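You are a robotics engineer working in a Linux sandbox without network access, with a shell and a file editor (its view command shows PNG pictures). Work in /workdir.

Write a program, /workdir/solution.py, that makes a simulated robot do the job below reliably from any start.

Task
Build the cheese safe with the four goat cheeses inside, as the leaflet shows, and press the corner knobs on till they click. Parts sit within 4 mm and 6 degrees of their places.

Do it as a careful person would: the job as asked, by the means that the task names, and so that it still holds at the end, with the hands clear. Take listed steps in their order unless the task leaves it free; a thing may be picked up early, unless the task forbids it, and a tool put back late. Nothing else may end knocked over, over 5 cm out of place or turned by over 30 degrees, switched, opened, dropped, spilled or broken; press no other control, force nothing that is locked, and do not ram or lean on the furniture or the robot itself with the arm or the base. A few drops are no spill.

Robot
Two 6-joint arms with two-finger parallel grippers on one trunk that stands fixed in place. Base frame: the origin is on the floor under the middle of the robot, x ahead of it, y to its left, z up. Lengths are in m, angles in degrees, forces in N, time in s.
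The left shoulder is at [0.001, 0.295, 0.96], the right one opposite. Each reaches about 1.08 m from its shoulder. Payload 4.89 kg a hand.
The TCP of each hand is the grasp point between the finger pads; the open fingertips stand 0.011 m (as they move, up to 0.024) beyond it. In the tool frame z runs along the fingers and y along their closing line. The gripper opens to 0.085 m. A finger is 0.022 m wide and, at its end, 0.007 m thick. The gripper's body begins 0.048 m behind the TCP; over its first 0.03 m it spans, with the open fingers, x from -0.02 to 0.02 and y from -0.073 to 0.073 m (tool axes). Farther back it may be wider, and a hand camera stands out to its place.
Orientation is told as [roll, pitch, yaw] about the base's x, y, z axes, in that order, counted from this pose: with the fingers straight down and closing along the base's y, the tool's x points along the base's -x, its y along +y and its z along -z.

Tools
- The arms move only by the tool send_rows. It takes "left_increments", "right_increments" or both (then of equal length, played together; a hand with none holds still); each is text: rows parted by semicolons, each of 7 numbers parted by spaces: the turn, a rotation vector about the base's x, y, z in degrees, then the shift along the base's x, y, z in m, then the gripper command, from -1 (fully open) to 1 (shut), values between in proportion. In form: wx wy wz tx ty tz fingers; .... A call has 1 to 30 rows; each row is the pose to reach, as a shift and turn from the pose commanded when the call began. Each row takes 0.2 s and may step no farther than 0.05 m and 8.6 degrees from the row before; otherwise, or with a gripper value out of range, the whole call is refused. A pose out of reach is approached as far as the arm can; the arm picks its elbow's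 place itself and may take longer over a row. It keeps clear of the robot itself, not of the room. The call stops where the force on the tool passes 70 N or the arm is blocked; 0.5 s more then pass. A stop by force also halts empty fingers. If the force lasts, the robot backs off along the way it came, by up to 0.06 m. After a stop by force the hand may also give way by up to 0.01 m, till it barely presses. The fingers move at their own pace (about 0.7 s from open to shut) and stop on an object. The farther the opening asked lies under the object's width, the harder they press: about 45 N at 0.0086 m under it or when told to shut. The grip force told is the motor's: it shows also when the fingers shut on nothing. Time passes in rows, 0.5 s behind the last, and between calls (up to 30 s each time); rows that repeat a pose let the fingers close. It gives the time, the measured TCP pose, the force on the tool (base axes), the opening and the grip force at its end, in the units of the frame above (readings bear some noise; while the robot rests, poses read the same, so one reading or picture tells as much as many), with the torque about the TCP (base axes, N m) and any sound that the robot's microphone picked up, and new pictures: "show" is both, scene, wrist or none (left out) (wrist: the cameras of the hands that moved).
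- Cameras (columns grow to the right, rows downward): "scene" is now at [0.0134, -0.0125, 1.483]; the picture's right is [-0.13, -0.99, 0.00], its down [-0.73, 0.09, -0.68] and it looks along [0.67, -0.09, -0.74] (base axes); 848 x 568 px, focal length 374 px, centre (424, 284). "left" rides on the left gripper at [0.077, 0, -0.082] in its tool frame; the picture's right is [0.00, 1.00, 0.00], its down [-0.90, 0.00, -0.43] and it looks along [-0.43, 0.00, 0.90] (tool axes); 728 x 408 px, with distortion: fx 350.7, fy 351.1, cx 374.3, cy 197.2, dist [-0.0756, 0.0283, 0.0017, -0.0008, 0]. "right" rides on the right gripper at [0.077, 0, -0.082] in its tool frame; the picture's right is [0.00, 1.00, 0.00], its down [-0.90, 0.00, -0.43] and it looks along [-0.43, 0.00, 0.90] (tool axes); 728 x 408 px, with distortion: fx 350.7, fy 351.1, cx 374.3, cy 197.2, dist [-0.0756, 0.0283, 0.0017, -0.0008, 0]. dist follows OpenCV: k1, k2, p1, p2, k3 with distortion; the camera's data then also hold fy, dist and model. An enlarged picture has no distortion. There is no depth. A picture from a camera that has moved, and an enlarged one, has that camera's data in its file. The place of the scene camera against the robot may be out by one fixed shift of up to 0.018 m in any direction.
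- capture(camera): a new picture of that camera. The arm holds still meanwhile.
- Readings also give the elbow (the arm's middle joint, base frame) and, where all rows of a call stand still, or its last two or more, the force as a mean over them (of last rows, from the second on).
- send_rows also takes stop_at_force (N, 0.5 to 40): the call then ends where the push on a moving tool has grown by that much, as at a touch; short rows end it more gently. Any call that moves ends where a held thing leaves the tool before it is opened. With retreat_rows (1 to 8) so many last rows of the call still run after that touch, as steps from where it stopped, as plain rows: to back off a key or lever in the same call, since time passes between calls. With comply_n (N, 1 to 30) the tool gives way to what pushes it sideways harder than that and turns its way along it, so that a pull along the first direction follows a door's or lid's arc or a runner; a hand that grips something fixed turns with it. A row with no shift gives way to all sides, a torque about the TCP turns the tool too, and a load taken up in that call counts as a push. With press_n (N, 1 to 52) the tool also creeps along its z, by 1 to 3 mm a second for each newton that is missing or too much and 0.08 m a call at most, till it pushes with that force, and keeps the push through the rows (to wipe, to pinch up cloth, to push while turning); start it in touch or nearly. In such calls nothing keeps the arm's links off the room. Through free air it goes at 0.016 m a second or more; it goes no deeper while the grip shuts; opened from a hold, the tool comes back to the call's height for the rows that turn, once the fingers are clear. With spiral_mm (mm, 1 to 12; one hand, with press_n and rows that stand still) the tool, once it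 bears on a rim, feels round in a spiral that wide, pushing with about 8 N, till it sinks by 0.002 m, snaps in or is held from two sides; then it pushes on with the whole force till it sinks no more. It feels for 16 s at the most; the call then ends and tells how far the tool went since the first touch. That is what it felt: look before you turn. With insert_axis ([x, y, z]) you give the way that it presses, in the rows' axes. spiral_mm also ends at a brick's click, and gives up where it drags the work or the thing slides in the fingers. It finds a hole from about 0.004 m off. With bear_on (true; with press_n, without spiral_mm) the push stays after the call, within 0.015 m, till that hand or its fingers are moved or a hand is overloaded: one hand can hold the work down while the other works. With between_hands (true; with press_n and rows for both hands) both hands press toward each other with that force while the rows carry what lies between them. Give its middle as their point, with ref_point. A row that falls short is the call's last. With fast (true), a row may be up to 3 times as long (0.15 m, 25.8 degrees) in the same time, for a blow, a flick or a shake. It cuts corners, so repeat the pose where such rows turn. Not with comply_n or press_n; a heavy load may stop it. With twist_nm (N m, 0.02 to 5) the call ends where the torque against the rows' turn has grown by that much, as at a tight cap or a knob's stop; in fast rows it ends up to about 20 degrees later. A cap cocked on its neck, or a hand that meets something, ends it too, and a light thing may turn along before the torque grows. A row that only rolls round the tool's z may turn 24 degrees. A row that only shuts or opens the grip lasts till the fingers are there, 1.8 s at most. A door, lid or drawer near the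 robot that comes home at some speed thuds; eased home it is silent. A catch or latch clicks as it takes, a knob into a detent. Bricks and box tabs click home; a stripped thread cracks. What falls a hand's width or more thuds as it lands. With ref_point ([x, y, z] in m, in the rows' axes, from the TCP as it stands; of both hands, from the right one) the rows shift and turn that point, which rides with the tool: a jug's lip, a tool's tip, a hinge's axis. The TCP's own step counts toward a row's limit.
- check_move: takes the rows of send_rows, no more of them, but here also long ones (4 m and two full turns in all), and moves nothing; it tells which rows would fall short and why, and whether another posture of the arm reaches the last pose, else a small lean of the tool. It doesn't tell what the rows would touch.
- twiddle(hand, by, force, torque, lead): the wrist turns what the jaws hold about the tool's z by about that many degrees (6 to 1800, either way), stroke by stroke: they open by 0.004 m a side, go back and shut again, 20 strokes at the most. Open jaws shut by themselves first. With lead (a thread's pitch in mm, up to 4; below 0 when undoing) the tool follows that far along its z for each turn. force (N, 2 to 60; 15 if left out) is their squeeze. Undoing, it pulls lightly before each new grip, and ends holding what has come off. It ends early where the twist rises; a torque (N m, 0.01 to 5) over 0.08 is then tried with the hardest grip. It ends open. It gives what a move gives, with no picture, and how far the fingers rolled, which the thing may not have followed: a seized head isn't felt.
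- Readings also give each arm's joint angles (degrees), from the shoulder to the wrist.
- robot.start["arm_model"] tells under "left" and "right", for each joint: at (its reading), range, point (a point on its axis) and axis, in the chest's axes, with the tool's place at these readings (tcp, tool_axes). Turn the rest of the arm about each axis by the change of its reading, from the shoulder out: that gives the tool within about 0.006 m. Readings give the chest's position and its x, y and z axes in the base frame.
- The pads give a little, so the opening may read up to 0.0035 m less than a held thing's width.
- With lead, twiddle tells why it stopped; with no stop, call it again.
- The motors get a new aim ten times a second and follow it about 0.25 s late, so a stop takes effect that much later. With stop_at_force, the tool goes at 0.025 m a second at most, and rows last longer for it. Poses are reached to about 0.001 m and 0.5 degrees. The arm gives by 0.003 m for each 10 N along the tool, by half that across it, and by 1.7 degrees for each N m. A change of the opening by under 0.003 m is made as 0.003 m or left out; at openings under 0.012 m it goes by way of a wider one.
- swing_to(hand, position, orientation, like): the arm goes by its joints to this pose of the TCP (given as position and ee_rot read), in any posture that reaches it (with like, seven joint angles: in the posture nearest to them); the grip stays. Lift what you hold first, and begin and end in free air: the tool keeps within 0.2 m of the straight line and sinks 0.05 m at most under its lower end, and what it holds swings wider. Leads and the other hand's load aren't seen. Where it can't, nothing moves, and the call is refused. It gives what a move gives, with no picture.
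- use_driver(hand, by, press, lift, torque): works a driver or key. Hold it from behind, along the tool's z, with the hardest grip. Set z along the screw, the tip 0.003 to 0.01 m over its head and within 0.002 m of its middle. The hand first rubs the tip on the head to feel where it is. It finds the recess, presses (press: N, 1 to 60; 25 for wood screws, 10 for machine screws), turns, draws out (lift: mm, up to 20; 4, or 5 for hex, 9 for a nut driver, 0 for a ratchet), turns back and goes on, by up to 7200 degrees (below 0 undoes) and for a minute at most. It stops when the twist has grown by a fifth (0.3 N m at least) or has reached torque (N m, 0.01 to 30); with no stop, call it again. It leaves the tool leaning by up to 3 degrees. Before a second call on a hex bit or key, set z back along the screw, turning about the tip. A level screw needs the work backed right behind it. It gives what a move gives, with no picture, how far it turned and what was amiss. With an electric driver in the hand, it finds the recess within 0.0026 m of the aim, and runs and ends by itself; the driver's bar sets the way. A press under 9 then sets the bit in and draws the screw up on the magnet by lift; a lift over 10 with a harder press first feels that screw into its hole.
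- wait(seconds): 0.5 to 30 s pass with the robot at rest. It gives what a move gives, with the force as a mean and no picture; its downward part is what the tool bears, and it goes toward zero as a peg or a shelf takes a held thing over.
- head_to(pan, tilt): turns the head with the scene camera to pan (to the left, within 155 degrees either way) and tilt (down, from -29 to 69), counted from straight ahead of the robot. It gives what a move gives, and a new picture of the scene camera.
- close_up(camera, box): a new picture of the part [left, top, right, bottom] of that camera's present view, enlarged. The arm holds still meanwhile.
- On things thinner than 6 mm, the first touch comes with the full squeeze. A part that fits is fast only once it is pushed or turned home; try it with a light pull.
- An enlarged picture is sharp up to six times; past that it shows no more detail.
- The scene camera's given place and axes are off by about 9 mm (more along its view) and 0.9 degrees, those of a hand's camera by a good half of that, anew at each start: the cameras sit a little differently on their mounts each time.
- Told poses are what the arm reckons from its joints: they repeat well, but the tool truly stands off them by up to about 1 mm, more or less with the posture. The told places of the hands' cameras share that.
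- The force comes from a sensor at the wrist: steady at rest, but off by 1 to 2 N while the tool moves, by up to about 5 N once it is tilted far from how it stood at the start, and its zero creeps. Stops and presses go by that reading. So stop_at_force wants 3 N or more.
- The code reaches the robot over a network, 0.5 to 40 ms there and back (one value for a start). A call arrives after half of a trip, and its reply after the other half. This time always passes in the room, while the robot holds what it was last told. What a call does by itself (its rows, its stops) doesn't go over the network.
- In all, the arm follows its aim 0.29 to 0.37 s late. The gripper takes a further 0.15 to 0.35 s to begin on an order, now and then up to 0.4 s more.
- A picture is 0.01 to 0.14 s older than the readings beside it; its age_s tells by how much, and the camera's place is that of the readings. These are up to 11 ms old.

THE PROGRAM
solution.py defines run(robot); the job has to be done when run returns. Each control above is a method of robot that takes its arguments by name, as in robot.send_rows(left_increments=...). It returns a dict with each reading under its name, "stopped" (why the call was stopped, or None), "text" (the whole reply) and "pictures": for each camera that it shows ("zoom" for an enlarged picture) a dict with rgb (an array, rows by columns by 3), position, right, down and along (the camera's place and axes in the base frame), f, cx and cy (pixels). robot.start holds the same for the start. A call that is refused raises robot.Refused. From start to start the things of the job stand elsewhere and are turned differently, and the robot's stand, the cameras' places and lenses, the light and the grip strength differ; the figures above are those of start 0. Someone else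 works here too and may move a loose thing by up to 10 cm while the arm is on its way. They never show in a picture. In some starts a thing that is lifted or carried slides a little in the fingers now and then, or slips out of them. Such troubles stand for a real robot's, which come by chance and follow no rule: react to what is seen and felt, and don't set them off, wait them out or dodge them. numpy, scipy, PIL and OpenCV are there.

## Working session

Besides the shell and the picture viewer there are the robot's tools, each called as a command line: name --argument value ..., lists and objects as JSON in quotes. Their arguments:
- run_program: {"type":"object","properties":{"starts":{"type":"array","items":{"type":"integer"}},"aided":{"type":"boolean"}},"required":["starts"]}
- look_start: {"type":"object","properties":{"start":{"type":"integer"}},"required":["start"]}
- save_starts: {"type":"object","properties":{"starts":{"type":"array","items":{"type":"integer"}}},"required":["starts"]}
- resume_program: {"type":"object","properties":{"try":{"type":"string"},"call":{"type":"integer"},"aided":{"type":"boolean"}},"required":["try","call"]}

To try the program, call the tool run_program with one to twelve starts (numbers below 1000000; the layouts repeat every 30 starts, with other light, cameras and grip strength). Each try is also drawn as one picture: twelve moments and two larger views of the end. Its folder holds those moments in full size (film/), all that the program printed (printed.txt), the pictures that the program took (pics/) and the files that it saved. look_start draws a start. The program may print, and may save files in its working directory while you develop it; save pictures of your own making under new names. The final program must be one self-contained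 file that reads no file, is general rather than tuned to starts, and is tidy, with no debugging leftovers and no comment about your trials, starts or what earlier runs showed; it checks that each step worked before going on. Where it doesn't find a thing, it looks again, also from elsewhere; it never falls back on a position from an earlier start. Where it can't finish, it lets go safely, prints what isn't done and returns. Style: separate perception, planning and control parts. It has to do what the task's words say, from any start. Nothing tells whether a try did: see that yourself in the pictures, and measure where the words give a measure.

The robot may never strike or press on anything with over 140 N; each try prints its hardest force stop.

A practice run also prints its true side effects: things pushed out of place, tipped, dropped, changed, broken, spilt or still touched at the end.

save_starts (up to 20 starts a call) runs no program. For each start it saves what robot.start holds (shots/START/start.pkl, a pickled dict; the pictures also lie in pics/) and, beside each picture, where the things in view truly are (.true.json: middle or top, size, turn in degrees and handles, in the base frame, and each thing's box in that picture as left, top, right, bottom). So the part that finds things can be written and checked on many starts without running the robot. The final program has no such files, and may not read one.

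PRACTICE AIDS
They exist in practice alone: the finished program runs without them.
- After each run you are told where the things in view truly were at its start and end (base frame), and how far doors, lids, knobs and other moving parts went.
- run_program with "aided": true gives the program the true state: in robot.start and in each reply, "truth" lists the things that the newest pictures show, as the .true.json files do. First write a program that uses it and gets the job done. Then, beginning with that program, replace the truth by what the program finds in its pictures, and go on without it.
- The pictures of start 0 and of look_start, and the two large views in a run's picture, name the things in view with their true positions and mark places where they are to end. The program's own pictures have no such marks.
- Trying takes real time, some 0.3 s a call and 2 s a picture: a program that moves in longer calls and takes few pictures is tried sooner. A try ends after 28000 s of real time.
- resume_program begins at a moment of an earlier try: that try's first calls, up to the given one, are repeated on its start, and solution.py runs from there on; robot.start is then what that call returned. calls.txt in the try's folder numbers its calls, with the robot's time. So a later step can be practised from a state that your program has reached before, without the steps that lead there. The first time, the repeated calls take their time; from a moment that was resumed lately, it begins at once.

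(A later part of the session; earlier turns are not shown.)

View /workdir/runs/014_start336/film.png

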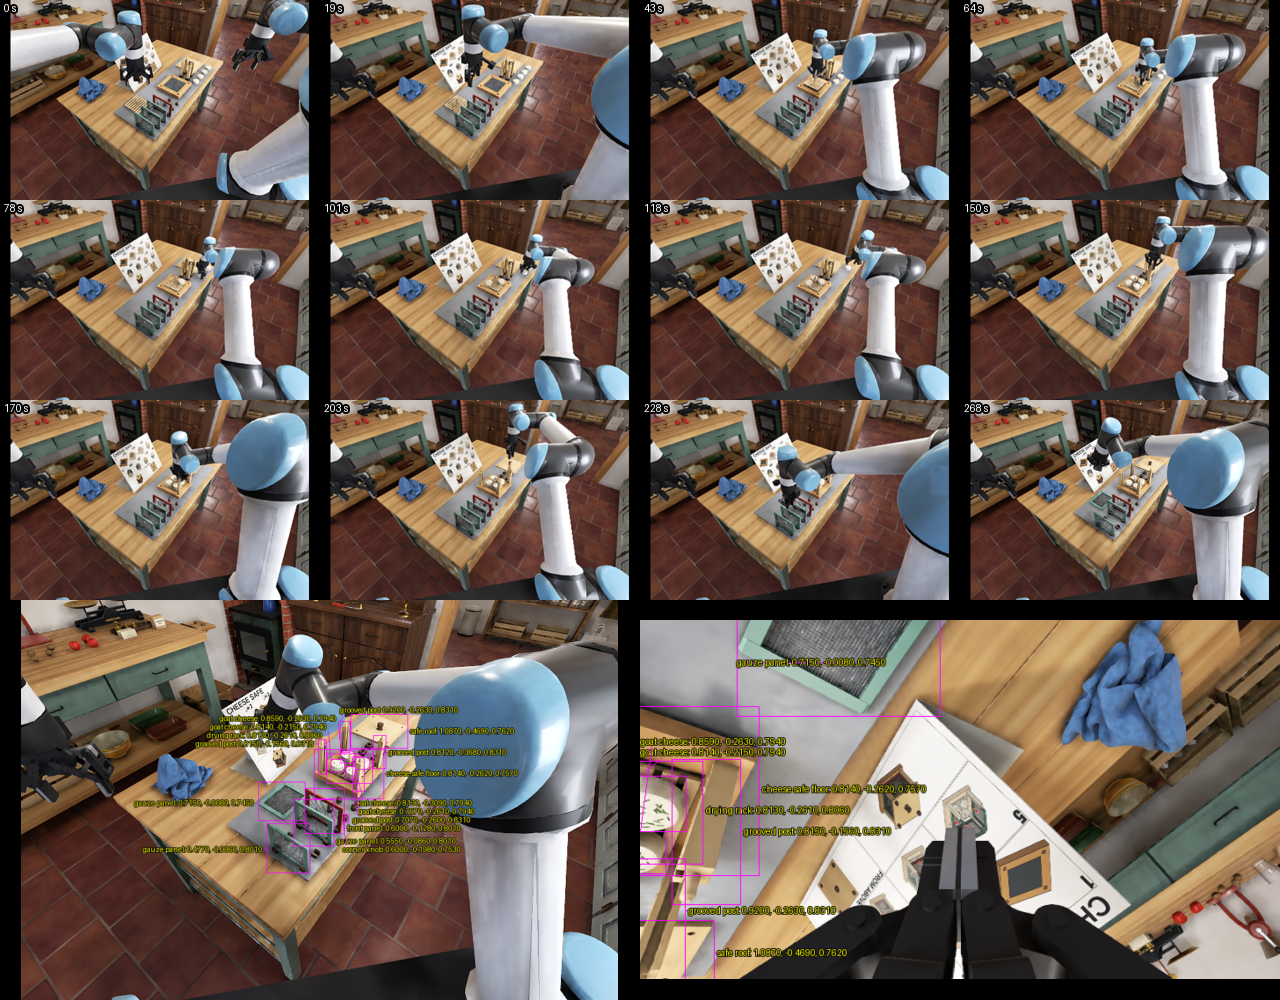

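```bash
cd /workdir; ls; ls dev src; wc -l src/*.py; cat src/00_head.py src/10_geom.py src/20_kit.py
```

```text
dev
pics
runs
shots
solution.py
src
start0
view
dev:
a1.py
a2.py
a3.py
a4.py
a5.py
a6.py
a7.py
aligned.pkl
b1.py
b2.py
b3.py
b4.py
b5.py
b6.py
base.py
build.py
c1.py
c10.py
c11.py
c12.py
c13.py
c2.py
c3.py
c4.py
c5.py
c6.py
c7.py
c8.py
c9.py
data.py
e1.py
e2.py
e3.py
e4.py
e5.py
ed.py
events.py
f1.py
f2.py
f3.py
harness.py
kin.py
lib.py
lib0.py
mock.py
mont.py
mount0.pkl
mounts.pkl
p1.py
p2.py
patch_survey.py
rig.py
show.sh
src_012
src_013
summ.py
summ.txt
t1.py
t10.py
t11.py
t12.py
t13.py
t14.py
t15.py
t2.py
t3.py
t4.py
t5.py
t6.py
t7.py
t8.py
t9.py
tools.py
x_pinch.py

src:
00_head.py
10_geom.py
20_kit.py
30_view.py
35_find.py
38_world.py
40_plan.py
50_arm.py
60_build.py
   22 src/00_head.py
  193 src/10_geom.py
  204 src/20_kit.py
  327 src/30_view.py
  169 src/35_find.py
  205 src/38_world.py
  353 src/40_plan.py
  120 src/50_arm.py
  330 src/60_build.py
 1923 total
"""Builds the cheese safe of the leaflet with the right arm.

The program has four parts: geometry (the shapes of the kit and of the hand), perception (finding
and measuring things in pictures), planning (grasps and collision-free paths) and control (moving
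the arm and carrying out the leaflet's steps). Lengths are in metres, angles in degrees, forces in
newtons; a pose is a 4 x 4 matrix in the base frame unless its name says otherwise.
"""

import collections
import copy
import functools
import itertools
import re
from dataclasses import dataclass

import cv2
import numpy as np
from scipy import ndimage
from scipy.optimize import linear_sum_assignment
from scipy.spatial import ConvexHull
from scipy.spatial.transform import Rotation

# ======================================================================================
# Geometry
# ======================================================================================

X, Y, Z = np.eye(3)


def unit(vector):
    return vector / np.maximum(np.linalg.norm(vector, axis=-1, keepdims=True), 1e-12)


def frame(rotation, position):
    result = np.eye(4)
    result[:3, :3] = rotation
    result[:3, 3] = position
    return result


def shift(vector):
    return frame(np.eye(3), vector)


def turn(rotation_vector):
    return frame(Rotation.from_rotvec(rotation_vector, degrees=True).as_matrix(), (0, 0, 0))


def inverse(pose):
    return frame(pose[:3, :3].T, -pose[:3, :3].T @ pose[:3, 3])


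def apply(pose, points):
    return np.asarray(points) @ pose[:3, :3].T + pose[:3, 3]


def difference(start, end):
    """The turn and the shift, both about the base's axes, that lead from one pose to another."""
    rotation = Rotation.from_matrix(end[:3, :3] @ start[:3, :3].T)
    return rotation.as_rotvec(degrees=True), end[:3, 3] - start[:3, 3]


def displaced(pose, rotation_vector, vector):
    return frame(turn(rotation_vector)[:3, :3] @ pose[:3, :3], pose[:3, 3] + vector)


def yaw_of(pose):
    return np.degrees(np.arctan2(pose[1, 0], pose[0, 0]))


def levelled(pose):
    return shift(pose[:3, 3]) @ turn(yaw_of(pose) * Z)


def distance(first, second):
    return np.linalg.norm(first[:3, 3] - second[:3, 3])


def angle_between(first, second):
    return np.degrees(np.arccos(np.clip(unit(first) @ unit(second), -1, 1)))


class Solid:
    """The convex hull of some points."""

    def __init__(self, points):
        hull = ConvexHull(points)
        self.corners = hull.points[hull.vertices]
        self.triangles = hull.points[hull.simplices]
        self.planes = np.unique(hull.equations.round(7), axis=0)
        self.centre = self.corners.mean(axis=0)
        self.radius = np.linalg.norm(self.corners - self.centre, axis=1).max()
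        normals = hull.equations[:, :3]
        self.edges = np.array([
            [*hull.points[np.delete(hull.simplices[face], corner)], normals[face], normals[other]]
            for face in range(len(normals)) for corner, other in enumerate(hull.neighbors[face])
            if other > face and normals[face] @ normals[other] < 0.9999])

    def gap(self, points):
        """How far points lie outside (a lower bound; negative inside)."""
        return (points @ self.planes[:, :3].T + self.planes[:, 3]).max(axis=-1)

    def hides(self, points, eye, inset):
        """Whether the solid, shrunk by inset, stands between each point and the eye."""
        height = points @ self.planes[:, :3].T + self.planes[:, 3] + inset
        rate = (eye - points) @ self.planes[:, :3].T
        crossing = -height / np.where(np.abs(rate) < 1e-12, 1e-12, rate)
        enter = np.where(rate < 0, crossing, 0).max(axis=1).clip(0)
        return enter < np.where(rate >= 0, crossing, 1).min(axis=1).clip(max=1)


def box(xs, ys, zs):
    return Solid(list(itertools.product(xs, ys, zs)))


def block(half_x, half_y, bottom, top):
    return box((-half_x, half_x), (-half_y, half_y), (bottom, top))


def circle(radius, height, centre=(0, 0), sides=32):
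    angles = np.arange(sides) * 2 * np.pi / sides
    return np.c_[centre[0] + radius * np.cos(angles), centre[1] + radius * np.sin(angles),
                 np.full(sides, height)]


def square(half, height, centre=(0, 0)):
    return np.array([[centre[0] + a * half, centre[1] + b * half, height]
                     for a, b in ((1, 1), (-1, 1), (-1, -1), (1, -1))])


def turned_solid(*profile, sides=32):
    """A convex solid of revolution from (radius, height) pairs."""
    return Solid(np.vstack([circle(radius, height, sides=sides) for radius, height in profile]))


def peg(radius, bottom, top):
    return turned_solid((radius, bottom), (radius, top), sides=16)


class Shape:
    """A union of solids, with marks (closed lines) on faces that look up."""

    PIECE = 0.002

    def __init__(self, solids, marks=()):
        self.solids = solids
        self.marks = marks
        self.corners = np.vstack([solid.corners for solid in solids])
        self.centre = (self.corners.min(axis=0) + self.corners.max(axis=0)) / 2
        self.radius = np.linalg.norm(self.corners - self.centre, axis=1).max()

    def gap(self, points):
        return np.min([solid.gap(points) for solid in self.solids], axis=0)

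    def moved(self, pose):
        return Shape([Solid(apply(pose, solid.corners)) for solid in self.solids],
                     [apply(pose, mark) for mark in self.marks])

    def __add__(self, other):
        return Shape([*self.solids, *other.solids], [*self.marks, *other.marks])

    def skin(self):
        """Points all over the surface, corners first; the larger a solid, the wider apart."""
        points = []
        for solid in self.solids:
            pitch = np.clip(solid.radius / 3, 0.006, 0.014)
            shares = np.linspace(0, 1, int(4 * solid.radius / pitch) + 2)
            weights = np.array([[a, b, 1 - a - b] for a in shares for b in shares if a + b < 1.0001])
            cloud = np.vstack([solid.corners, (weights @ solid.triangles).reshape(-1, 3)])
            first = np.unique(np.round(cloud / pitch), axis=0, return_index=True)[1]
            points.append(cloud[np.union1d(first, np.arange(len(solid.corners)))])
        return np.vstack(points)

    def _cut(self, edges):
        pieces = []
        for start, end, first, second in edges:
            count = int(np.ceil(np.linalg.norm(end - start) / self.PIECE))
            knots = np.linspace(start, end, count + 1)
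            pieces += [[a, b, first, second] for a, b in zip(knots, knots[1:])]
        return np.array(pieces).reshape(-1, 4, 3)

    def pieces(self):
        """Short pieces of the union's edges and marks: two ends and two face normals each."""
        pieces = self._cut(np.vstack([solid.edges for solid in self.solids]))
        middle, first, second = pieces[:, :2].mean(axis=1), pieces[:, 2], pieces[:, 3]
        beside = [self.gap(middle + 1e-4 * unit(way)) < 0
                  for way in (first - 0.5 * second, second - 0.5 * first, first + second)]
        real = (beside[0] == beside[1]) & ~beside[2]
        lines = [[a, b, Z, Z] for mark in self.marks for a, b in zip(mark, np.roll(mark, 1, axis=0))]
        return np.vstack([pieces[real], self._cut(lines)])

    def sharp(self):
        cosine = np.einsum("ij,ij->i", self.pieces[:, 2], self.pieces[:, 3])
        return (cosine < 0.8) | (cosine > 0.99999)

    def outline(self, eye):
        """The ends of the pieces that show as lines from the eye, given in the shape's frame."""
        facing = np.einsum("ij,ikj->ik", eye - self.pieces[:, 0], self.pieces[:, 2:]) > 0
        shown = (facing[:, 0] != facing[:, 1]) | (facing[:, 0] & self.sharp)
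        return self.pieces[shown, 0], self.pieces[shown, 1]

    def hides(self, points, eye, inset):
        hidden = np.zeros(len(points), bool)
        sight = unit(points - eye)
        for solid in self.solids:
            toward = solid.centre - eye
            near = (toward @ toward - (sight @ toward) ** 2 < (solid.radius - inset) ** 2) & ~hidden
            if near.any():
                hidden[near] = solid.hides(points[near], eye, inset)
        return hidden


@dataclass(frozen=True)
class Hold:
    """How the fingers take a part. Heights count from the part's underside."""

    height: float   # middle of the stretch that the pads close on
    depth: float    # how far the fingertips reach past that
    lowest: float   # no fingertip goes lower
    width: float    # the part's width between the pads
    opening: float  # the opening to come and go with
    step: float     # degrees between the directions in which the fingers may close
    leans: tuple    # how far the fingers may lean about that line, toward the camera's side and from it
    squeeze: float = None  # the grip force for a soft part; others get the full grip


@dataclass(frozen=True, eq=False)
class Kind:
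    """A sort of part. Its frame lies in the middle of its underside, with z up."""

    name: str
    shape: Shape         # as the cameras see it
    body: Shape          # a simpler form, to keep clear of
    contrasts: tuple     # (upright solid, height, tone): how a section stands out from around it
    symmetry: float      # it is the same after this turn; 0 if it is round
    slots: tuple = ()    # its places in the safe, in the floor's frame
    hold: Hold = None
    lookalike: float = 0  # it looks much the same after this turn
    echoes: tuple = ()   # and after these shifts
    stand: Shape = None  # what props it up on the board
    travel: float = 0    # the way from where it can first touch the safe to its place
    force: float = 4     # the push with which it is put in
    press: float = 18    # the push that takes it home where it sticks
    aside: float = 0     # how far off its place it is held for the camera to see past it

    @property
    def half_width(self):
        return np.abs(self.body.corners[:, :2]).max()

    @property
    def height(self):
        return self.body.corners[:, 2].max()


LIGHTER, BROWNER = (0.12, 0, 0), (-0.3, 0.25, -0.25)
YELLOWER, GREYER = (0, 0.1, 0), (0, -0.1, 0)
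GREENER, REDDER = (0, 0, 0.15), (0, 0, -0.5)

CORNERS = ((-1, -1), (1, -1), (1, 1), (-1, 1))
POST_PITCH = 0.075
FLOOR_TOP, SLATE_TOP, RACK_TOP, WALL_TOP, ROOF_TOP, PIN_TOP = 0.03, 0.0305, 0.0415, 0.147, 0.157, 0.168


def on_each_side(offset):
    """A place at the front of the safe, and the same at its right, back and left."""
    return tuple(turn(angle * Z) @ shift(offset) for angle in (0, 90, 180, 270))


def in_each_corner(pitch, height):
    return tuple(shift((a * pitch, b * pitch, height)) for a, b in CORNERS)


def describe_floor():
    plate, slate = block(0.095, 0.095, 0, FLOOR_TOP), block(0.063, 0.063, FLOOR_TOP, SLATE_TOP)
    holes = [square(0.0061, FLOOR_TOP, (a * POST_PITCH, b * POST_PITCH)) for a, b in CORNERS]
    return Kind("floor", Shape([plate], [square(0.063, SLATE_TOP), *holes]), Shape([plate]),
                ((plate, FLOOR_TOP, YELLOWER), (slate, SLATE_TOP, GREYER)), symmetry=90)


def describe_rack():
    slats = [box((-0.062, 0.062), (y - 0.0055, y + 0.0055), (0.007, 0.011))
             for y in np.linspace(-0.0565, 0.0565, 8)]
    handle = [turned_solid((0.006, 0.011), (0.006, 0.05)),
              turned_solid((0.006, 0.05), (0.008, 0.057), (0.008, 0.0666), (0.004, 0.069))]
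    grate = block(0.062, 0.062, 0, 0.011)
    return Kind("rack", Shape(slats + handle), Shape([grate, peg(0.008, 0.011, 0.069)]),
                ((grate, 0.011, YELLOWER),), symmetry=180, lookalike=90, slots=(shift(SLATE_TOP * Z),),
                echoes=(0.016 * Y, -0.016 * Y),
                hold=Hold(0.062, 0.012, 0.02, 0.016, 0.04, 15, (-30, 30)))


def describe_cheese():
    wheel = turned_solid((0.0232, 0), (0.025, 0.005), (0.025, 0.017), (0.0235, 0.0213), (0.0231, 0.0218),
                         (0.0225, 0.022))
    return Kind("cheese", Shape([wheel]), Shape([peg(0.025, 0, 0.022)]), ((wheel, 0.018, LIGHTER),),
                symmetry=0, slots=in_each_corner(0.033, RACK_TOP), force=3,
                hold=Hold(0.012, 0.008, 0.004, 0.0496, 0.062, 15, (-45, 45), squeeze=6))


def describe_post():
    """The grooves face +x and +y."""
    span = (0.019, 0.136)
    column = [box((-0.01, 0.005), (-0.01, 0.005), span), box((0.005, 0.01), (-0.01, -0.004), span),
              box((-0.01, -0.004), (0.005, 0.01), span), box((0.004, 0.01), (0.004, 0.01), span)]
    tenon = Solid(np.vstack([square(0.0045, 0), square(0.006, 0.003), square(0.006, 0.019)]))
    pin = turned_solid((0.004, 0.136), (0.004, 0.154), (0.00225, 0.157))
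    shaft, socket = block(0.01, 0.01, *span), block(0.015, 0.015, 0, 0.016)
    return Kind("post", Shape([*column, tenon, pin]), Shape([shaft, tenon, peg(0.004, 0.136, 0.157)]),
                ((socket, 0.004, BROWNER), (socket, 0.014, BROWNER),
                 (shaft, 0.03, LIGHTER), (shaft, 0.08, YELLOWER), (shaft, 0.134, LIGHTER)),
                symmetry=360, lookalike=90, slots=on_each_side((-POST_PITCH, -POST_PITCH, 0.011)),
                hold=Hold(0.122, 0.013, 0.03, 0.02, 0.036, 90, (-30, 30)),
                stand=Shape([socket]), travel=0.019, force=8)


def describe_panel(name, tone, slots, symmetry, trim=()):
    """The panel runs along x, and -y is its outer side."""
    rails = [block(0.056, 0.0035, 0, 0.012), block(0.056, 0.0035, 0.105, 0.117)]
    stiles = [Solid([[side * x, face * (0.0035 - bevel), z] for face in (-1, 1)
                     for z, bevel in ((0, 0.0015), (0.003, 0), (0.114, 0), (0.117, 0.0015))
                     for x in (0.056, 0.0693 - bevel)]) for side in (-1, 1)]
    clips = [box((x - 0.01, x + 0.01), (-0.01, 0.01), (0, 0.013)) for x in (-0.05, 0.05)]
    joints = [np.array([(x, -0.003, 0.117), (x, 0.003, 0.117)]) for x in (-0.056, 0.056)]
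    sheet = block(0.0693, 0.0035, 0, 0.117)
    return Kind(name, Shape([*rails, *stiles, *trim], joints), Shape([sheet, *trim]),
                ((sheet, 0.007, tone), (sheet, 0.112, tone), *((stile, 0.06, tone) for stile in stiles)),
                symmetry, slots, lookalike=180,
                echoes=tuple(step * 0.0045 * X for step in (-3, -2, -1, 1, 2, 3)),
                hold=Hold(0.111, 0.012, 0.03, 0.007, 0.026, 180, (-25, 25)), stand=Shape(clips),
                travel=WALL_TOP - FLOOR_TOP, force=8)


def describe_roof():
    plate = block(0.095, 0.095, 0, 0.01)
    handle = [turned_solid((0.009, 0.01), (0.009, 0.02)),
              turned_solid((0.009, 0.02), (0.014, 0.024), (0.014, 0.036), (0.009, 0.04))]
    holes = [circle(0.0046, 0.01, (a * POST_PITCH, b * POST_PITCH), 16) for a, b in CORNERS]
    return Kind("roof", Shape([plate, *handle], [circle(0.015, 0.01), *holes]),
                Shape([plate, peg(0.014, 0.01, 0.04)]),
                ((plate, 0.01, YELLOWER), (handle[1], 0.032, BROWNER)), symmetry=90,
                slots=(shift(WALL_TOP * Z),), hold=Hold(0.03, 0.01, 0.014, 0.028, 0.05, 5, (-60, -30)),
                travel=PIN_TOP - WALL_TOP, force=12, aside=0.1)


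def describe_knob():
    dome = [(0.00985 * np.cos(angle), 0.012 + 0.011 * np.sin(angle))
            for angle in np.radians((0, 18, 36, 54, 72, 85))]
    cap = turned_solid((0.00985, 0), *dome)
    return Kind("knob", Shape([cap]), Shape([peg(0.01, 0, 0.023)]), ((cap, 0.011, BROWNER),),
                symmetry=0, slots=in_each_corner(POST_PITCH, ROOF_TOP),
                hold=Hold(0.008, 0.005, 0.003, 0.0197, 0.038, 15, (-25, 25)),
                travel=PIN_TOP - ROOF_TOP, force=12, press=38)


LABEL = box((-0.031, 0.031), (-0.0038, -0.003), (0.106, 0.116))
CATCH = box((-0.004, 0.004), (-0.0135, -0.003), (0.002, 0.01))
WALLS = on_each_side((0, -POST_PITCH, FLOOR_TOP))

FLOOR = describe_floor()
RACK = describe_rack()
CHEESE = describe_cheese()
POST = describe_post()
PANEL = describe_panel("gauze panel", GREENER, WALLS[1:], 180)
FRONT = describe_panel("front panel", REDDER, WALLS[:1], 360, (LABEL, CATCH))
ROOF = describe_roof()
KNOB = describe_knob()
LEAFLET_STEPS = (RACK, CHEESE, POST, PANEL, FRONT, ROOF, KNOB)

DOWN = turn(180 * Y)
CAMERA_PLACE = np.array([0.077, 0, -0.082])
FULL_OPENING = 0.085
FINGER_HALF_WIDTH = 0.011


def fingertip(opening):
    """How far the fingertips stand beyond the tool's centre; they move on an arc."""
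    return np.sqrt(0.0575 ** 2 - (opening / 2 - 0.0055) ** 2) - 0.033


def open_pads():
    """The pads of the open fingers as the hand's camera sees them: rubber and backing, with round ends."""
    tip, radius = 0.0103, 0.005
    side = [(FINGER_HALF_WIDTH, tip - 0.0375),
            *((FINGER_HALF_WIDTH - radius * (1 - np.cos(angle)), tip - radius * (1 - np.sin(angle)))
              for angle in np.radians((0, 30, 60, 90)))]
    return Shape([Solid([(a * x, b * (FULL_OPENING / 2 + y), z) for a in (-1, 1) for x, z in side for y in layer])
                  for b in (-1, 1) for layer in ((0, 0.0012), (0.0014, 0.0064))])


@functools.lru_cache(maxsize=None)
def fingers(opening):
    """The two fingers in the tool's frame: pad, finger and links of each."""
    tip, inner = fingertip(opening), opening / 2
    pad = [(FINGER_HALF_WIDTH, inner + y, tip + z) for y in (0, 0.007) for z in (0, -0.0375)]
    finger = [(x, inner + y, tip + z) for x, y, z in (
        (0.008, 0.007, -0.008), (0.008, 0.013, -0.016), (0.0135, 0.001, -0.039), (0.0135, 0.013, -0.039),
        (0.0135, 0.031, -0.047), (0.0135, 0.031, -0.058), (0.0135, 0.001, -0.058))]
    links = [(0.02, y, z) for y, z in ((inner + 0.003, tip - 0.04), (inner + 0.013, tip - 0.042),
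                                       (inner + 0.013, tip - 0.05), (0.021, -0.08), (0.006, -0.08),
                                       (0.006, -0.072))]
    return Shape([Solid([(a * x, side * y, z) for a in (-1, 1) for x, y, z in piece])
                  for side in (-1, 1) for piece in (pad, finger, links)])


@functools.lru_cache(maxsize=None)
def hand(opening):
    """The whole hand in the tool's frame: fingers, their outer links, palm, body and camera."""
    tip, inner, spread = fingertip(opening), opening / 2, opening / FULL_OPENING
    knuckle_y, knuckle_z = 0.064 + 0.009 * np.sqrt(spread), -0.064 - 0.024 * spread
    link = ((inner + 0.031, tip - 0.047), (knuckle_y, knuckle_z + 0.004), (knuckle_y, knuckle_z - 0.006),
            (0.03, -0.092), (0.02, -0.06))
    links = [Solid([(x, side * y, z) for x in (-0.022, 0.022) for y, z in link]) for side in (-1, 1)]
    camera = apply(shift(CAMERA_PLACE) @ turn(-25.4 * Y), block(0.022, 0.026, -0.032, 0.004).corners)
    return fingers(opening) + Shape([*links, block(0.022, 0.04, -0.08, -0.048), peg(0.04, -0.15, -0.075),
                                     Solid(camera)])
```

```bash
cd /workdir; cat src/30_view.py src/35_find.py
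```

```text
# ======================================================================================
# Perception
# ======================================================================================

class View:
    """A picture, its camera, and the hand that stood in front of the camera."""

    DIRECTIONS = 8
    UNSEEN = -10000  # the pixel of a point that isn't in front of the camera

    def __init__(self, picture, mount=np.eye(4), hand=()):
        self.rgb = np.asarray(picture["rgb"], np.float32)
        axes = np.column_stack([picture["right"], picture["down"], picture["along"]])
        self.told = frame(Rotation.from_matrix(axes).as_matrix(), picture["position"])
        self.mount = mount
        self.hand = list(hand)
        self.focal = np.array([picture["f"], picture.get("fy", picture["f"])])
        self.middle = np.array([picture["cx"], picture["cy"]]) - 0.5
        self.distortion = picture.get("dist")
        self.size = np.array(self.rgb.shape[1::-1])

    @property
    def pose(self):
        return self.told @ self.mount

    def pixels(self, local):
        """The pixels of points in the camera's frame."""
        depth = np.maximum(local[..., 2], 1e-3)
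        x, y = (local[..., 0] / depth).clip(-2, 2), (local[..., 1] / depth).clip(-2, 2)
        if self.distortion is not None:
            k1, k2, p1, p2, k3 = self.distortion
            r2 = x * x + y * y
            scale = 1 + r2 * (k1 + r2 * (k2 + r2 * k3))
            x, y = (x * scale + 2 * p1 * x * y + p2 * (r2 + 2 * x * x),
                    y * scale + p1 * (r2 + 2 * y * y) + 2 * p2 * x * y)
        pixels = np.stack([x, y], axis=-1) * self.focal + self.middle
        return np.where(local[..., 2:] > 0.01, pixels, self.UNSEEN)

    def project(self, points):
        return self.pixels(apply(inverse(self.pose), points))

    def contains(self, pixels, border=3):
        return ((pixels >= border) & (pixels <= self.size - 1 - border)).all(axis=-1)

    def hidden(self, points, bodies):
        """Whether the hand or one of the bodies, (shape, pose) pairs, hides each point."""
        hidden = np.zeros(len(points), bool)
        eye = self.pose[:3, 3]
        sights = unit(points - eye)
        for shape, pose in [*self.hand, *bodies]:
            toward = apply(pose, shape.centre) - eye
            if (toward @ toward - (sights @ toward) ** 2).min(initial=1) < (shape.radius + 0.001) ** 2:
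                back = inverse(pose)
                hidden |= shape.hides(apply(back, points), apply(back, eye), -0.001)
        return hidden

    def channels(self):
        """Brightness and two colour differences, each scaled so that its grain has a slope of about 1."""
        red, green, blue = np.moveaxis(self.rgb, -1, 0)
        channels = np.dstack([(red + green + blue) / 3, red - green, green - blue])
        slopes = np.gradient(cv2.GaussianBlur(channels, (0, 0), 0.5, sigmaY=1.2), axis=1)[::3, ::3]
        grain = np.percentile(np.abs(slopes), 35, axis=(0, 1)) / 0.454
        return channels / np.maximum(grain, 0.3).astype(np.float32)

    def edge_maps(self):
        """For each direction, how clearly an edge that faces this way passes near each pixel."""
        down, across = np.gradient(cv2.GaussianBlur(self.channels, (0, 0), 0.8), axis=(0, 1))
        slopes = ((across + 1j * down) ** 2).sum(axis=2)
        doubled = np.exp(-2j * np.pi * np.arange(self.DIRECTIONS) / self.DIRECTIONS).astype(np.complex64)
        clear = clarity(np.sqrt(np.abs(slopes)))
        return np.array([cv2.blur(clear * (unit_slopes.real.clip(0) ** 2), (3, 3))
                         for unit_slopes in doubled[:, None, None] * (slopes / (np.abs(slopes) + 1e-6))])

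    def uncovered(self):
        """1 where the picture shows the room, 0 where it shows the hand."""
        mask = np.ones(self.rgb.shape[:2], np.float32)
        for shape, pose in self.hand:
            for solid in shape.solids:
                pixels = self.project(apply(pose, solid.corners)).round().astype(np.int32)
                if pixels.min() > self.UNSEEN:
                    cv2.fillConvexPoly(mask, cv2.convexHull(pixels), 0)
        return cv2.erode(mask, np.ones((7, 7)))

    def tones(self):
        """Lightness, yellowness and greenness. Their differences don't depend on exposure or colour cast."""
        red, green, blue = np.moveaxis(np.log(cv2.GaussianBlur(self.rgb, (0, 0), 0.8) + 12), -1, 0)
        return np.dstack([(red + green + blue) / 3, (red + green) / 2 - blue, green - red])

    def sample(self, image, points):
        return cv2.remap(image, self.project(points).astype(np.float32), None, cv2.INTER_LINEAR)

    def tones_at(self, points, bodies):
        """The tones of those points that the picture shows."""
        shown = self.contains(self.project(points)) & ~self.hidden(points, bodies)
        return self.sample(self.tones, points[None])[0, shown]


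def clarity(slope):
    """From 0 for a slope that may be grain to 1 for a sharp edge."""
    return (slope > 5) * slope / (slope + 12)


class EdgeSamples:
    """Points on a shape's visible outline, and the picture's edges on a line across each."""

    STEP = 0.5

    def __init__(self, view, shape, pose, others, reach=None, count=400):
        self.view, self.pose = view, pose
        eye = apply(inverse(pose), view.pose[:3, 3])
        starts, ends = shape.outline(eye)
        from_px, to_px = view.project(apply(pose, starts)), view.project(apply(pose, ends))
        lengths = np.linalg.norm(to_px - from_px, axis=1) * view.contains(from_px) * view.contains(to_px)
        totals = np.cumsum(lengths)
        self.spacing = max(3.0, totals[-1] / count)
        marks = np.arange(1.0, totals[-1], self.spacing)
        index = np.searchsorted(totals, marks)
        share = ((totals[index] - marks) / lengths[index])[:, None]
        self.points = ends[index] + share * (starts[index] - ends[index])
        if not len(marks):
            return
        shown = ~shape.hides(self.points, eye, 1e-4) & ~view.hidden(apply(pose, self.points), others)
        self.points = self.points[shown]
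        along = unit(to_px - from_px)[index[shown]]
        self.normals = along[:, ::-1] * (1, -1)
        self.origins = view.project(apply(pose, self.points))
        if reach and shown.any():
            self.pixel = np.linalg.norm(self.points - eye, axis=1).mean() / view.focal[0]
            self._scan(along, min(60.0, reach / self.pixel + 2.0))

    def support(self, shifts):
        """How much of the outline lies near edges of the picture after each of these shifts."""
        pixels = self.view.project(apply(self.pose, self.points + shifts[:, None])).round().astype(int)
        columns, rows = np.moveaxis(pixels.clip(0, self.view.size - 1), -1, 0)
        angles = np.arctan2(self.normals[:, 1], self.normals[:, 0])
        directions = np.round(angles / np.pi * View.DIRECTIONS).astype(int) % View.DIRECTIONS
        return self.spacing * self.view.edge_maps[directions, rows, columns].sum(axis=1)

    def _scan(self, along, span):
        """Finds the colour steps on each line: their offsets in pixels and their strengths."""
        steps = np.arange(-int(span / self.STEP) - 6, int(span / self.STEP) + 7) * self.STEP
        lines = self.origins[:, None] + steps[:, None] * self.normals[:, None]
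        profile = np.mean([
            cv2.remap(self.view.channels, (lines + side * along[:, None]).astype(np.float32), None,
                      cv2.INTER_CUBIC, borderMode=cv2.BORDER_REPLICATE)
            for side in (-1.5, 0.0, 1.5)], axis=0)
        slope = ndimage.gaussian_filter1d(profile, 1.5, axis=1, order=1) / self.STEP
        slope = np.linalg.norm(slope, axis=2)[:, 5:-5]
        before, here, after = slope[:, :-2], slope[:, 1:-1], slope[:, 2:]
        peak = (here > before) & (here >= after)
        bend = np.minimum(before - 2 * here + after, -1e-6)
        self.offsets = steps[6:-6] + self.STEP * (0.5 * (before - after) / bend).clip(-1, 1)
        self.strengths = peak * clarity(here)

    def predicted(self, pose, camera=None):
        """Where the points fall on their lines for another pose of the shape or the camera."""
        camera = self.view.pose if camera is None else camera
        pixels = self.view.pixels(apply(inverse(camera) @ pose, self.points))
        return np.einsum("ij,ij->i", pixels - self.origins, self.normals)

    def match(self, predicted, width):
        """The miss to the likeliest edge of each point, and how far that edge is trusted."""
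        misses = self.offsets - predicted[:, None]
        likely = self.strengths * np.exp(-0.5 * (misses / width) ** 2)
        best = np.arange(len(misses)), likely.argmax(axis=1)
        return misses[best], likely[best]


def adjust(sample, place, spread, reaches):
    """Finds the parameters that bring outlines onto the pictures' edges.

    sample(parameters, reach) gives EdgeSamples, place(parameters, samples) their predicted offsets,
    and spread is each parameter's standard deviation about zero. Returns the parameters, and for
    each view the pixels of outline that lie on an edge and those that show at all.
    """
    spread = np.asarray(spread, float)
    free = np.flatnonzero(spread)
    values = np.zeros(len(spread))
    for reach in reaches:
        groups = [group for group in sample(values, reach) if len(group.points) > 4]
        if not groups:
            return values, np.zeros(0), np.zeros(0)
        slopes = []
        for group in groups:
            base = place(values, group)
            slopes.append(np.column_stack([
                (place(values + 0.01 * spread * np.eye(len(spread))[k], group) - base) / 0.01
                for k in free]))
        for narrowing in (0.6, 0.6, 0.45, 0.45, 0.3, 0.3, 0.2, 0.2):
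            normal, pull = np.eye(len(free)), -values[free] / spread[free]
            for group, slope in zip(groups, slopes):
                width = max(1.0, narrowing * reach / group.pixel)
                misses, trust = group.match(place(values, group), width)
                weights = trust / (4 * width ** 2)
                normal += slope.T @ (slope * weights[:, None])
                pull += slope.T @ (misses * weights)
            values[free] += np.linalg.solve(normal, pull) * spread[free]
    matched = []
    for group in groups:
        width = max(1.0, 0.0004 / group.pixel)
        misses, trust = group.match(place(values, group), width)
        matched.append(group.spacing * np.sum((np.abs(misses) < width) & (trust > 0.12)))
    return values, np.array(matched), np.array([group.spacing * len(group.points) for group in groups])


@dataclass(eq=False)
class Fit:
    pose: np.ndarray
    matched: np.ndarray  # for each view, the pixels of outline that lie on edges
    shown: np.ndarray    # and all that it shows

    @property
    def length(self):
        return self.shown.sum()

    @property
    def quality(self):
        return self.matched.sum() / max(self.length, 1)

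    @property
    def convincing(self):
        return self.quality > 0.6 and self.length > 40

    @property
    def evidence(self):
        return self.length * (self.quality - 0.55)

    def witnesses(self, length):
        """How many views show at least that much of the outline, and bear it out."""
        return np.sum((self.shown > length) & (self.matched > 0.55 * self.shown))


def best_of(fits):
    return max(fits, key=lambda fit: fit.evidence)


def snap(shape, guesses, views, others, span=0.016, pitch=0.002):
    """The level shift of one of the guessed poses that puts most of the outline near edges."""
    offsets = np.arange(-span, span + pitch / 2, pitch)
    shifts = np.array(list(itertools.product(offsets, offsets, (0.0,))))
    scores = np.zeros((len(guesses), len(shifts)))
    for guess, score in zip(guesses, scores):
        groups = [EdgeSamples(view, shape, guess, others, count=120) for view in views]
        groups = [group for group in groups if len(group.points)]
        score += sum(group.support(shifts) for group in groups)
        score /= 20 + sum(group.spacing * len(group.points) for group in groups)
    guess, index = np.unravel_index(scores.argmax(), scores.shape)
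    return guesses[guess] @ shift(shifts[index])


def fit_shape(shape, guess, views, spread, others=(), axes=None, reaches=(0.005, 0.002, 0.001)):
    """Refines a pose. spread holds its three shifts and three turns about axes (or its own)."""
    axes = guess if axes is None else axes
    relative = inverse(axes) @ guess

    def posed(values):
        return axes @ shift(values[:3]) @ turn(values[3:]) @ relative

    values, *support = adjust(
        lambda values, reach: [EdgeSamples(view, shape, posed(values), others, reach) for view in views],
        lambda values, group: group.predicted(posed(values)), spread, reaches)
    return Fit(posed(values), *support)


def align(view, sights):
    """Takes out a view's own small turn, by known things: (shape, pose, the bodies around it)."""
    values = adjust(
        lambda values, reach: [EdgeSamples(view, *sight, reach, count=100) for sight in sights],
        lambda values, group: group.predicted(group.pose, view.pose @ turn(values)), (0.25, 0.25, 0.25),
        (0.002,))[0]
    view.mount = view.mount @ turn(values)


def fit_mount(shape, guess, views, doubt):
    """Corrects the views' mount, whose place is off by about doubt, by a shape that stands still."""
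    mount = views[0].mount

    def posed(values):
        return guess @ shift(values[:3]) @ turn(values[3:6])

    def mounted(values):
        return mount @ shift(values[6:9]) @ turn(values[9:])

    def sample(values, reach):
        for view in views:
            view.mount = mounted(values)
        return [EdgeSamples(view, shape, posed(values), (), reach) for view in views]

    values, *support = adjust(
        sample, lambda values, group: group.predicted(posed(values), group.view.told @ mounted(values)),
        (0.01, 0.01, 0.01, 0.2, 0.2, 2.0, doubt, doubt, doubt, 0.7, 0.7, 0.7), (0.02, 0.012, 0.005, 0.002, 0.001))
    for view in views:
        view.mount = mounted(values)
    return Fit(posed(values), *support)


def fit_pads(views):
    """Where the open pads seem to be, in the tool's frame, in views of the hand's camera."""
    views = [copy.copy(view) for view in views]
    for view in views:
        (_, tool), = view.hand
        view.told, view.hand = inverse(tool) @ view.told, []
    pads = open_pads()
    starts = itertools.product((-0.0015, 0.0015), (-0.001, 0.001), np.arange(-0.013, 0.014, 0.002))
    rough = best_of(fit_shape(pads, shift(start), views[:1], (0.001, 0.001, 0.001, 0, 0, 0), reaches=(0.002, 0.001))
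                    for start in starts)
    return fit_shape(pads, rough.pose, views, (0.001, 0.001, 0.001, 0, 0, 0), reaches=(0.001, 0.0005))


def calibrate(shape, guess, views):
    """Sets the true mount of the hand's camera in its views, and fits the shape that they show.

    The shape tells how the camera is turned; the pads tell better where it sits.
    """
    fit = fit_mount(shape, guess, views, 0.006)
    pads = fit_pads(views)
    note("pads", pads.pose[:3, 3], pads.quality)
    if pads.quality < 0.3:
        return fit
    for view in views:
        (_, tool), = view.hand
        view.mount = inverse(view.told) @ tool @ inverse(pads.pose) @ inverse(tool) @ view.pose
    return fit_mount(shape, fit.pose, views, 0.0002)
@dataclass
class Area:
    """A level rectangle to search in: its frame, its ranges along that frame's x and y, and a grid."""

    pose: np.ndarray
    xs: tuple
    ys: tuple
    pitch: float = 0.003

    def grid(self, height=0.0, rim=0):
        """The grid's points in the base frame, with rim more of them on each side."""
        xs, ys = (low + self.pitch * np.arange(-rim, round((high - low) / self.pitch) + 1 + rim)
                  for low, high in (self.xs, self.ys))
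        x, y = np.meshgrid(xs, ys)
        return apply(self.pose, np.dstack([x, y, np.full_like(x, height)]))


def rim_points(solid, count=20):
    """Points round the solid as seen from above, and the outward direction at each."""
    flat = np.unique(solid.corners[:, :2].round(6), axis=0)
    ring = flat[ConvexHull(flat).vertices]
    sides = np.roll(ring, -1, axis=0) - ring
    ends = np.cumsum(np.linalg.norm(sides, axis=1))
    marks = (np.arange(count) + 0.5) * ends[-1] / count
    index = np.searchsorted(ends, marks)
    along = unit(sides[index])
    return ring[index] + sides[index] - (ends[index] - marks)[:, None] * along, along[:, ::-1] * (1, -1)


def contrasts(kind, views, area, yaws):
    """For each turn and each place of the area's grid, how far it stands out the way this kind of part does."""
    rim = int((1.5 * kind.half_width + 0.03) / area.pitch)
    rows, columns = area.grid().shape[:2]
    scores = np.zeros((len(yaws), rows, columns), np.float32)
    for solid, height, tone in kind.contrasts:
        points, outward = rim_points(solid)
        pairs = np.stack([points - 0.8 * area.pitch * outward, points + 2 * area.pitch * outward], axis=1)
        total, weight = np.zeros_like(scores), np.full_like(scores, 0.25 * len(points))
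        grid = area.grid(height, rim)
        for view in views:
            seen = view.sample(view.uncovered, grid)
            layer = view.sample(view.tones, grid) @ np.float32(np.divide(tone, np.dot(tone, tone)))
            for index, yaw in enumerate(yaws):
                for pair in np.round(pairs @ turn(yaw * Z)[:2, :2].T / area.pitch).astype(int) + rim:
                    inside, outside = (np.s_[y:y + rows, x:x + columns] for x, y in pair)
                    valid = seen[inside] * seen[outside]
                    total[index] += valid * np.clip(layer[inside] - layer[outside], -0.5, 1)
                    weight[index] += valid
        scores += total / weight / len(kind.contrasts)
    return scores


def spot(kind, views, area, count):
    """The places in the area that look most like this kind of part, as (contrast, rough pose)."""
    period = min(kind.lookalike or kind.symmetry, 180)
    yaws = np.arange(0, period, 6 if kind.half_width > 0.03 else 30) if period else (0,)
    scores, cells = contrasts(kind, views, area, yaws), area.grid()
    best, best_yaw = scores.max(axis=0), np.take(yaws, scores.argmax(axis=0))
    peaks = np.argwhere((best == ndimage.maximum_filter(best, 7)) & (best > 0.2))
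    return [(best[peak], frame(area.pose[:3, :3], cells[peak]) @ turn(best_yaw[peak] * Z))
            for peak in sorted(map(tuple, peaks), key=lambda peak: -best[peak])[:count]]


def measure(kind, guess, views, others, doubt):
    """The fit of a part that stands level, about that far from the guess."""
    swing = min(8, np.degrees(doubt / kind.half_width)) if kind.symmetry else 0
    reaches = [reach for reach in (0.012, 0.006, 0.003, 0.0015, 0.001) if reach <= 2 * doubt]
    return fit_shape(kind.shape, guess, views, (doubt, doubt, 0.0005, 0, 0, swing), others, reaches=reaches)


def label_evidence(pose, views, others):
    """Above 0 if the views show the front panel's label where this pose has it, below 0 if they show none."""
    label, rail = (apply(pose, [(side * x, -0.004, z) for side in (-1, 1) for x in xs for z in (0.1095, 0.1125)])
                   for xs in (np.linspace(0.002, 0.028, 7), np.linspace(0.037, 0.053, 5)))
    total = 0.0
    for view in views:
        frontal = unit(label.mean(axis=0) - view.pose[:3, 3]) @ pose[:3, 1]
        tones = [view.tones_at(points, others) for points in (label, rail)]
        if frontal > 0.25 and min(map(len, tones)) > 6:
            paler = np.median(tones[0][:, 2]) - np.median(tones[1][:, 2])
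            total += frontal * (np.clip(paler / -REDDER[2], 0, 1) - 0.5)
    return total


def measure_surely(kind, guess, views, others):
    """Measures a part, and tries the shifts and turns after which it looks much the same."""
    fit = measure(kind, guess, views, others, 0.002)
    fit = best_of([fit, *(measure(kind, fit.pose @ shift(echo), views, others, 0.002) for echo in kind.echoes)])
    turns = np.arange(kind.lookalike, kind.symmetry, kind.lookalike) if kind.lookalike else ()
    fits = [fit, *(measure(kind, fit.pose @ turn(angle * Z), views, others, 0.001) for angle in turns)]
    note("facings", kind.name, [round(fit.evidence) for fit in fits], kind is FRONT and [round(label_evidence(fit.pose, views, others), 2) for fit in fits])
    return max(fits, key=lambda fit: label_evidence(fit.pose, views, others)) if kind is FRONT else best_of(fits)


def taken(point, bodies):
    return any(shape.gap(apply(inverse(pose), point)) < 0.009 for shape, pose in bodies)


def overlaps(kind, pose, bodies):
    points = apply(pose, kind.body.skin)
    return any(shape.gap(apply(inverse(other), points)).min() < -0.0025 for shape, other in bodies
               if distance(pose @ shift(kind.body.centre), other @ shift(shape.centre)) < kind.body.radius + shape.radius)


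def find(kind, count, views, area, others, witnesses):
    """The fits of up to count parts of a kind in the area, each borne out by that many views."""
    others, found = list(others), []
    turns = np.arange(-2, 3) * (3 if kind.half_width > 0.03 else 15) if kind.symmetry else (0,)
    guesses = (guess for _, guess in spot(kind, views, area, 300) if not taken(apply(guess, kind.body.centre), others))
    guesses, tried = itertools.islice(guesses, 8 + 4 * count), []

    def likely(fit):
        return (fit.length > 3000 * kind.shape.radius and fit.quality > 0.4 and not overlaps(kind, fit.pose, others)
                and contrasts(kind, views, Area(fit.pose, (0, 0), (0, 0)), (0,)).item() > 0.1)

    while len(found) < count:
        tried = [measure(kind, fit.pose, views, others, 0.002) for fit in tried if likely(fit)]
        for guess in guesses:
            snapped = snap(kind.shape, [guess @ turn(angle * Z) for angle in turns], views, others)
            tried.append(measure(kind, snapped, views, others, 0.002))
            if tried[-1].quality > 0.7 and likely(tried[-1]):
                break
        best = max(filter(likely, tried), key=lambda fit: fit.quality, default=None)
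        tried = [fit for fit in tried if fit is not best]
        best = best and measure_surely(kind, best.pose, views, others)
        if best is None or not best.convincing:
            break
        note("found", kind.name, len(tried), best.quality, best.length, best.witnesses(2000 * kind.shape.radius))
        if best.witnesses(2000 * kind.shape.radius) >= witnesses:
            found.append(best)
            others.append((kind.body, best.pose))
    return found


def find_floor(view):
    """The pose of the safe's floor in a picture of the whole table, or None."""
    fits = []
    for height in np.arange(0.55, 0.96, 0.05):
        area = Area(shift(height * Z), (0.3, 1.2), (-0.8, 0.8), 0.007)
        for contrast, guess in spot(FLOOR, [view], area, 2):
            fit = fit_shape(FLOOR.shape, guess, [view], (0.03, 0.03, 0.03, 0, 0, 5), reaches=(0.012, 0.006, 0.003))
            if contrast > 0.45 and fit.quality > 0.7:
                fits.append((contrast + fit.quality, fit.pose))
    return max(fits, key=lambda pair: pair[0])[1] if fits else None


def find_board(views, middle):
    """The grey board, whose edges run along the axes of a pose on it.

    Its x runs along its length, and its front, at -y, is the long side toward the robot.
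    """
    boards = []
    for angle in (0, 90, 180, 270):
        pose = middle @ turn(angle * Z)
        if pose[:2, 1] @ pose[:2, 3] < 0:
            continue
        grid = Area(pose, (-0.3, 0.3), (-0.32, 0.32), 0.004).grid()
        seen = [view.sample(view.uncovered, grid) for view in views]
        steps = [(layer[4:] - layer[:-4]) * mask[4:] * mask[:-4]
                 for layer, mask in zip((view.sample(view.tones[..., 1], grid) for view in views), seen)]
        rise = np.median(sum(steps) / (sum(mask[4:] * mask[:-4] for mask in seen) + 0.01), axis=1)
        across = apply(inverse(pose), grid[2:-2, 0])[:, 1]
        rise = ndimage.uniform_filter1d(rise, 3)
        front, back = np.argmax(-rise * (across < -0.06)), np.argmax(rise * (across > 0.06))
        boards.append((min(-rise[front], rise[back]), Area(pose, (-0.55, 0.55), (across[front], across[back]))))
    note("board", [round(float(b[0]), 2) for b in boards])
    return max(boards, key=lambda pair: pair[0])[1]
```

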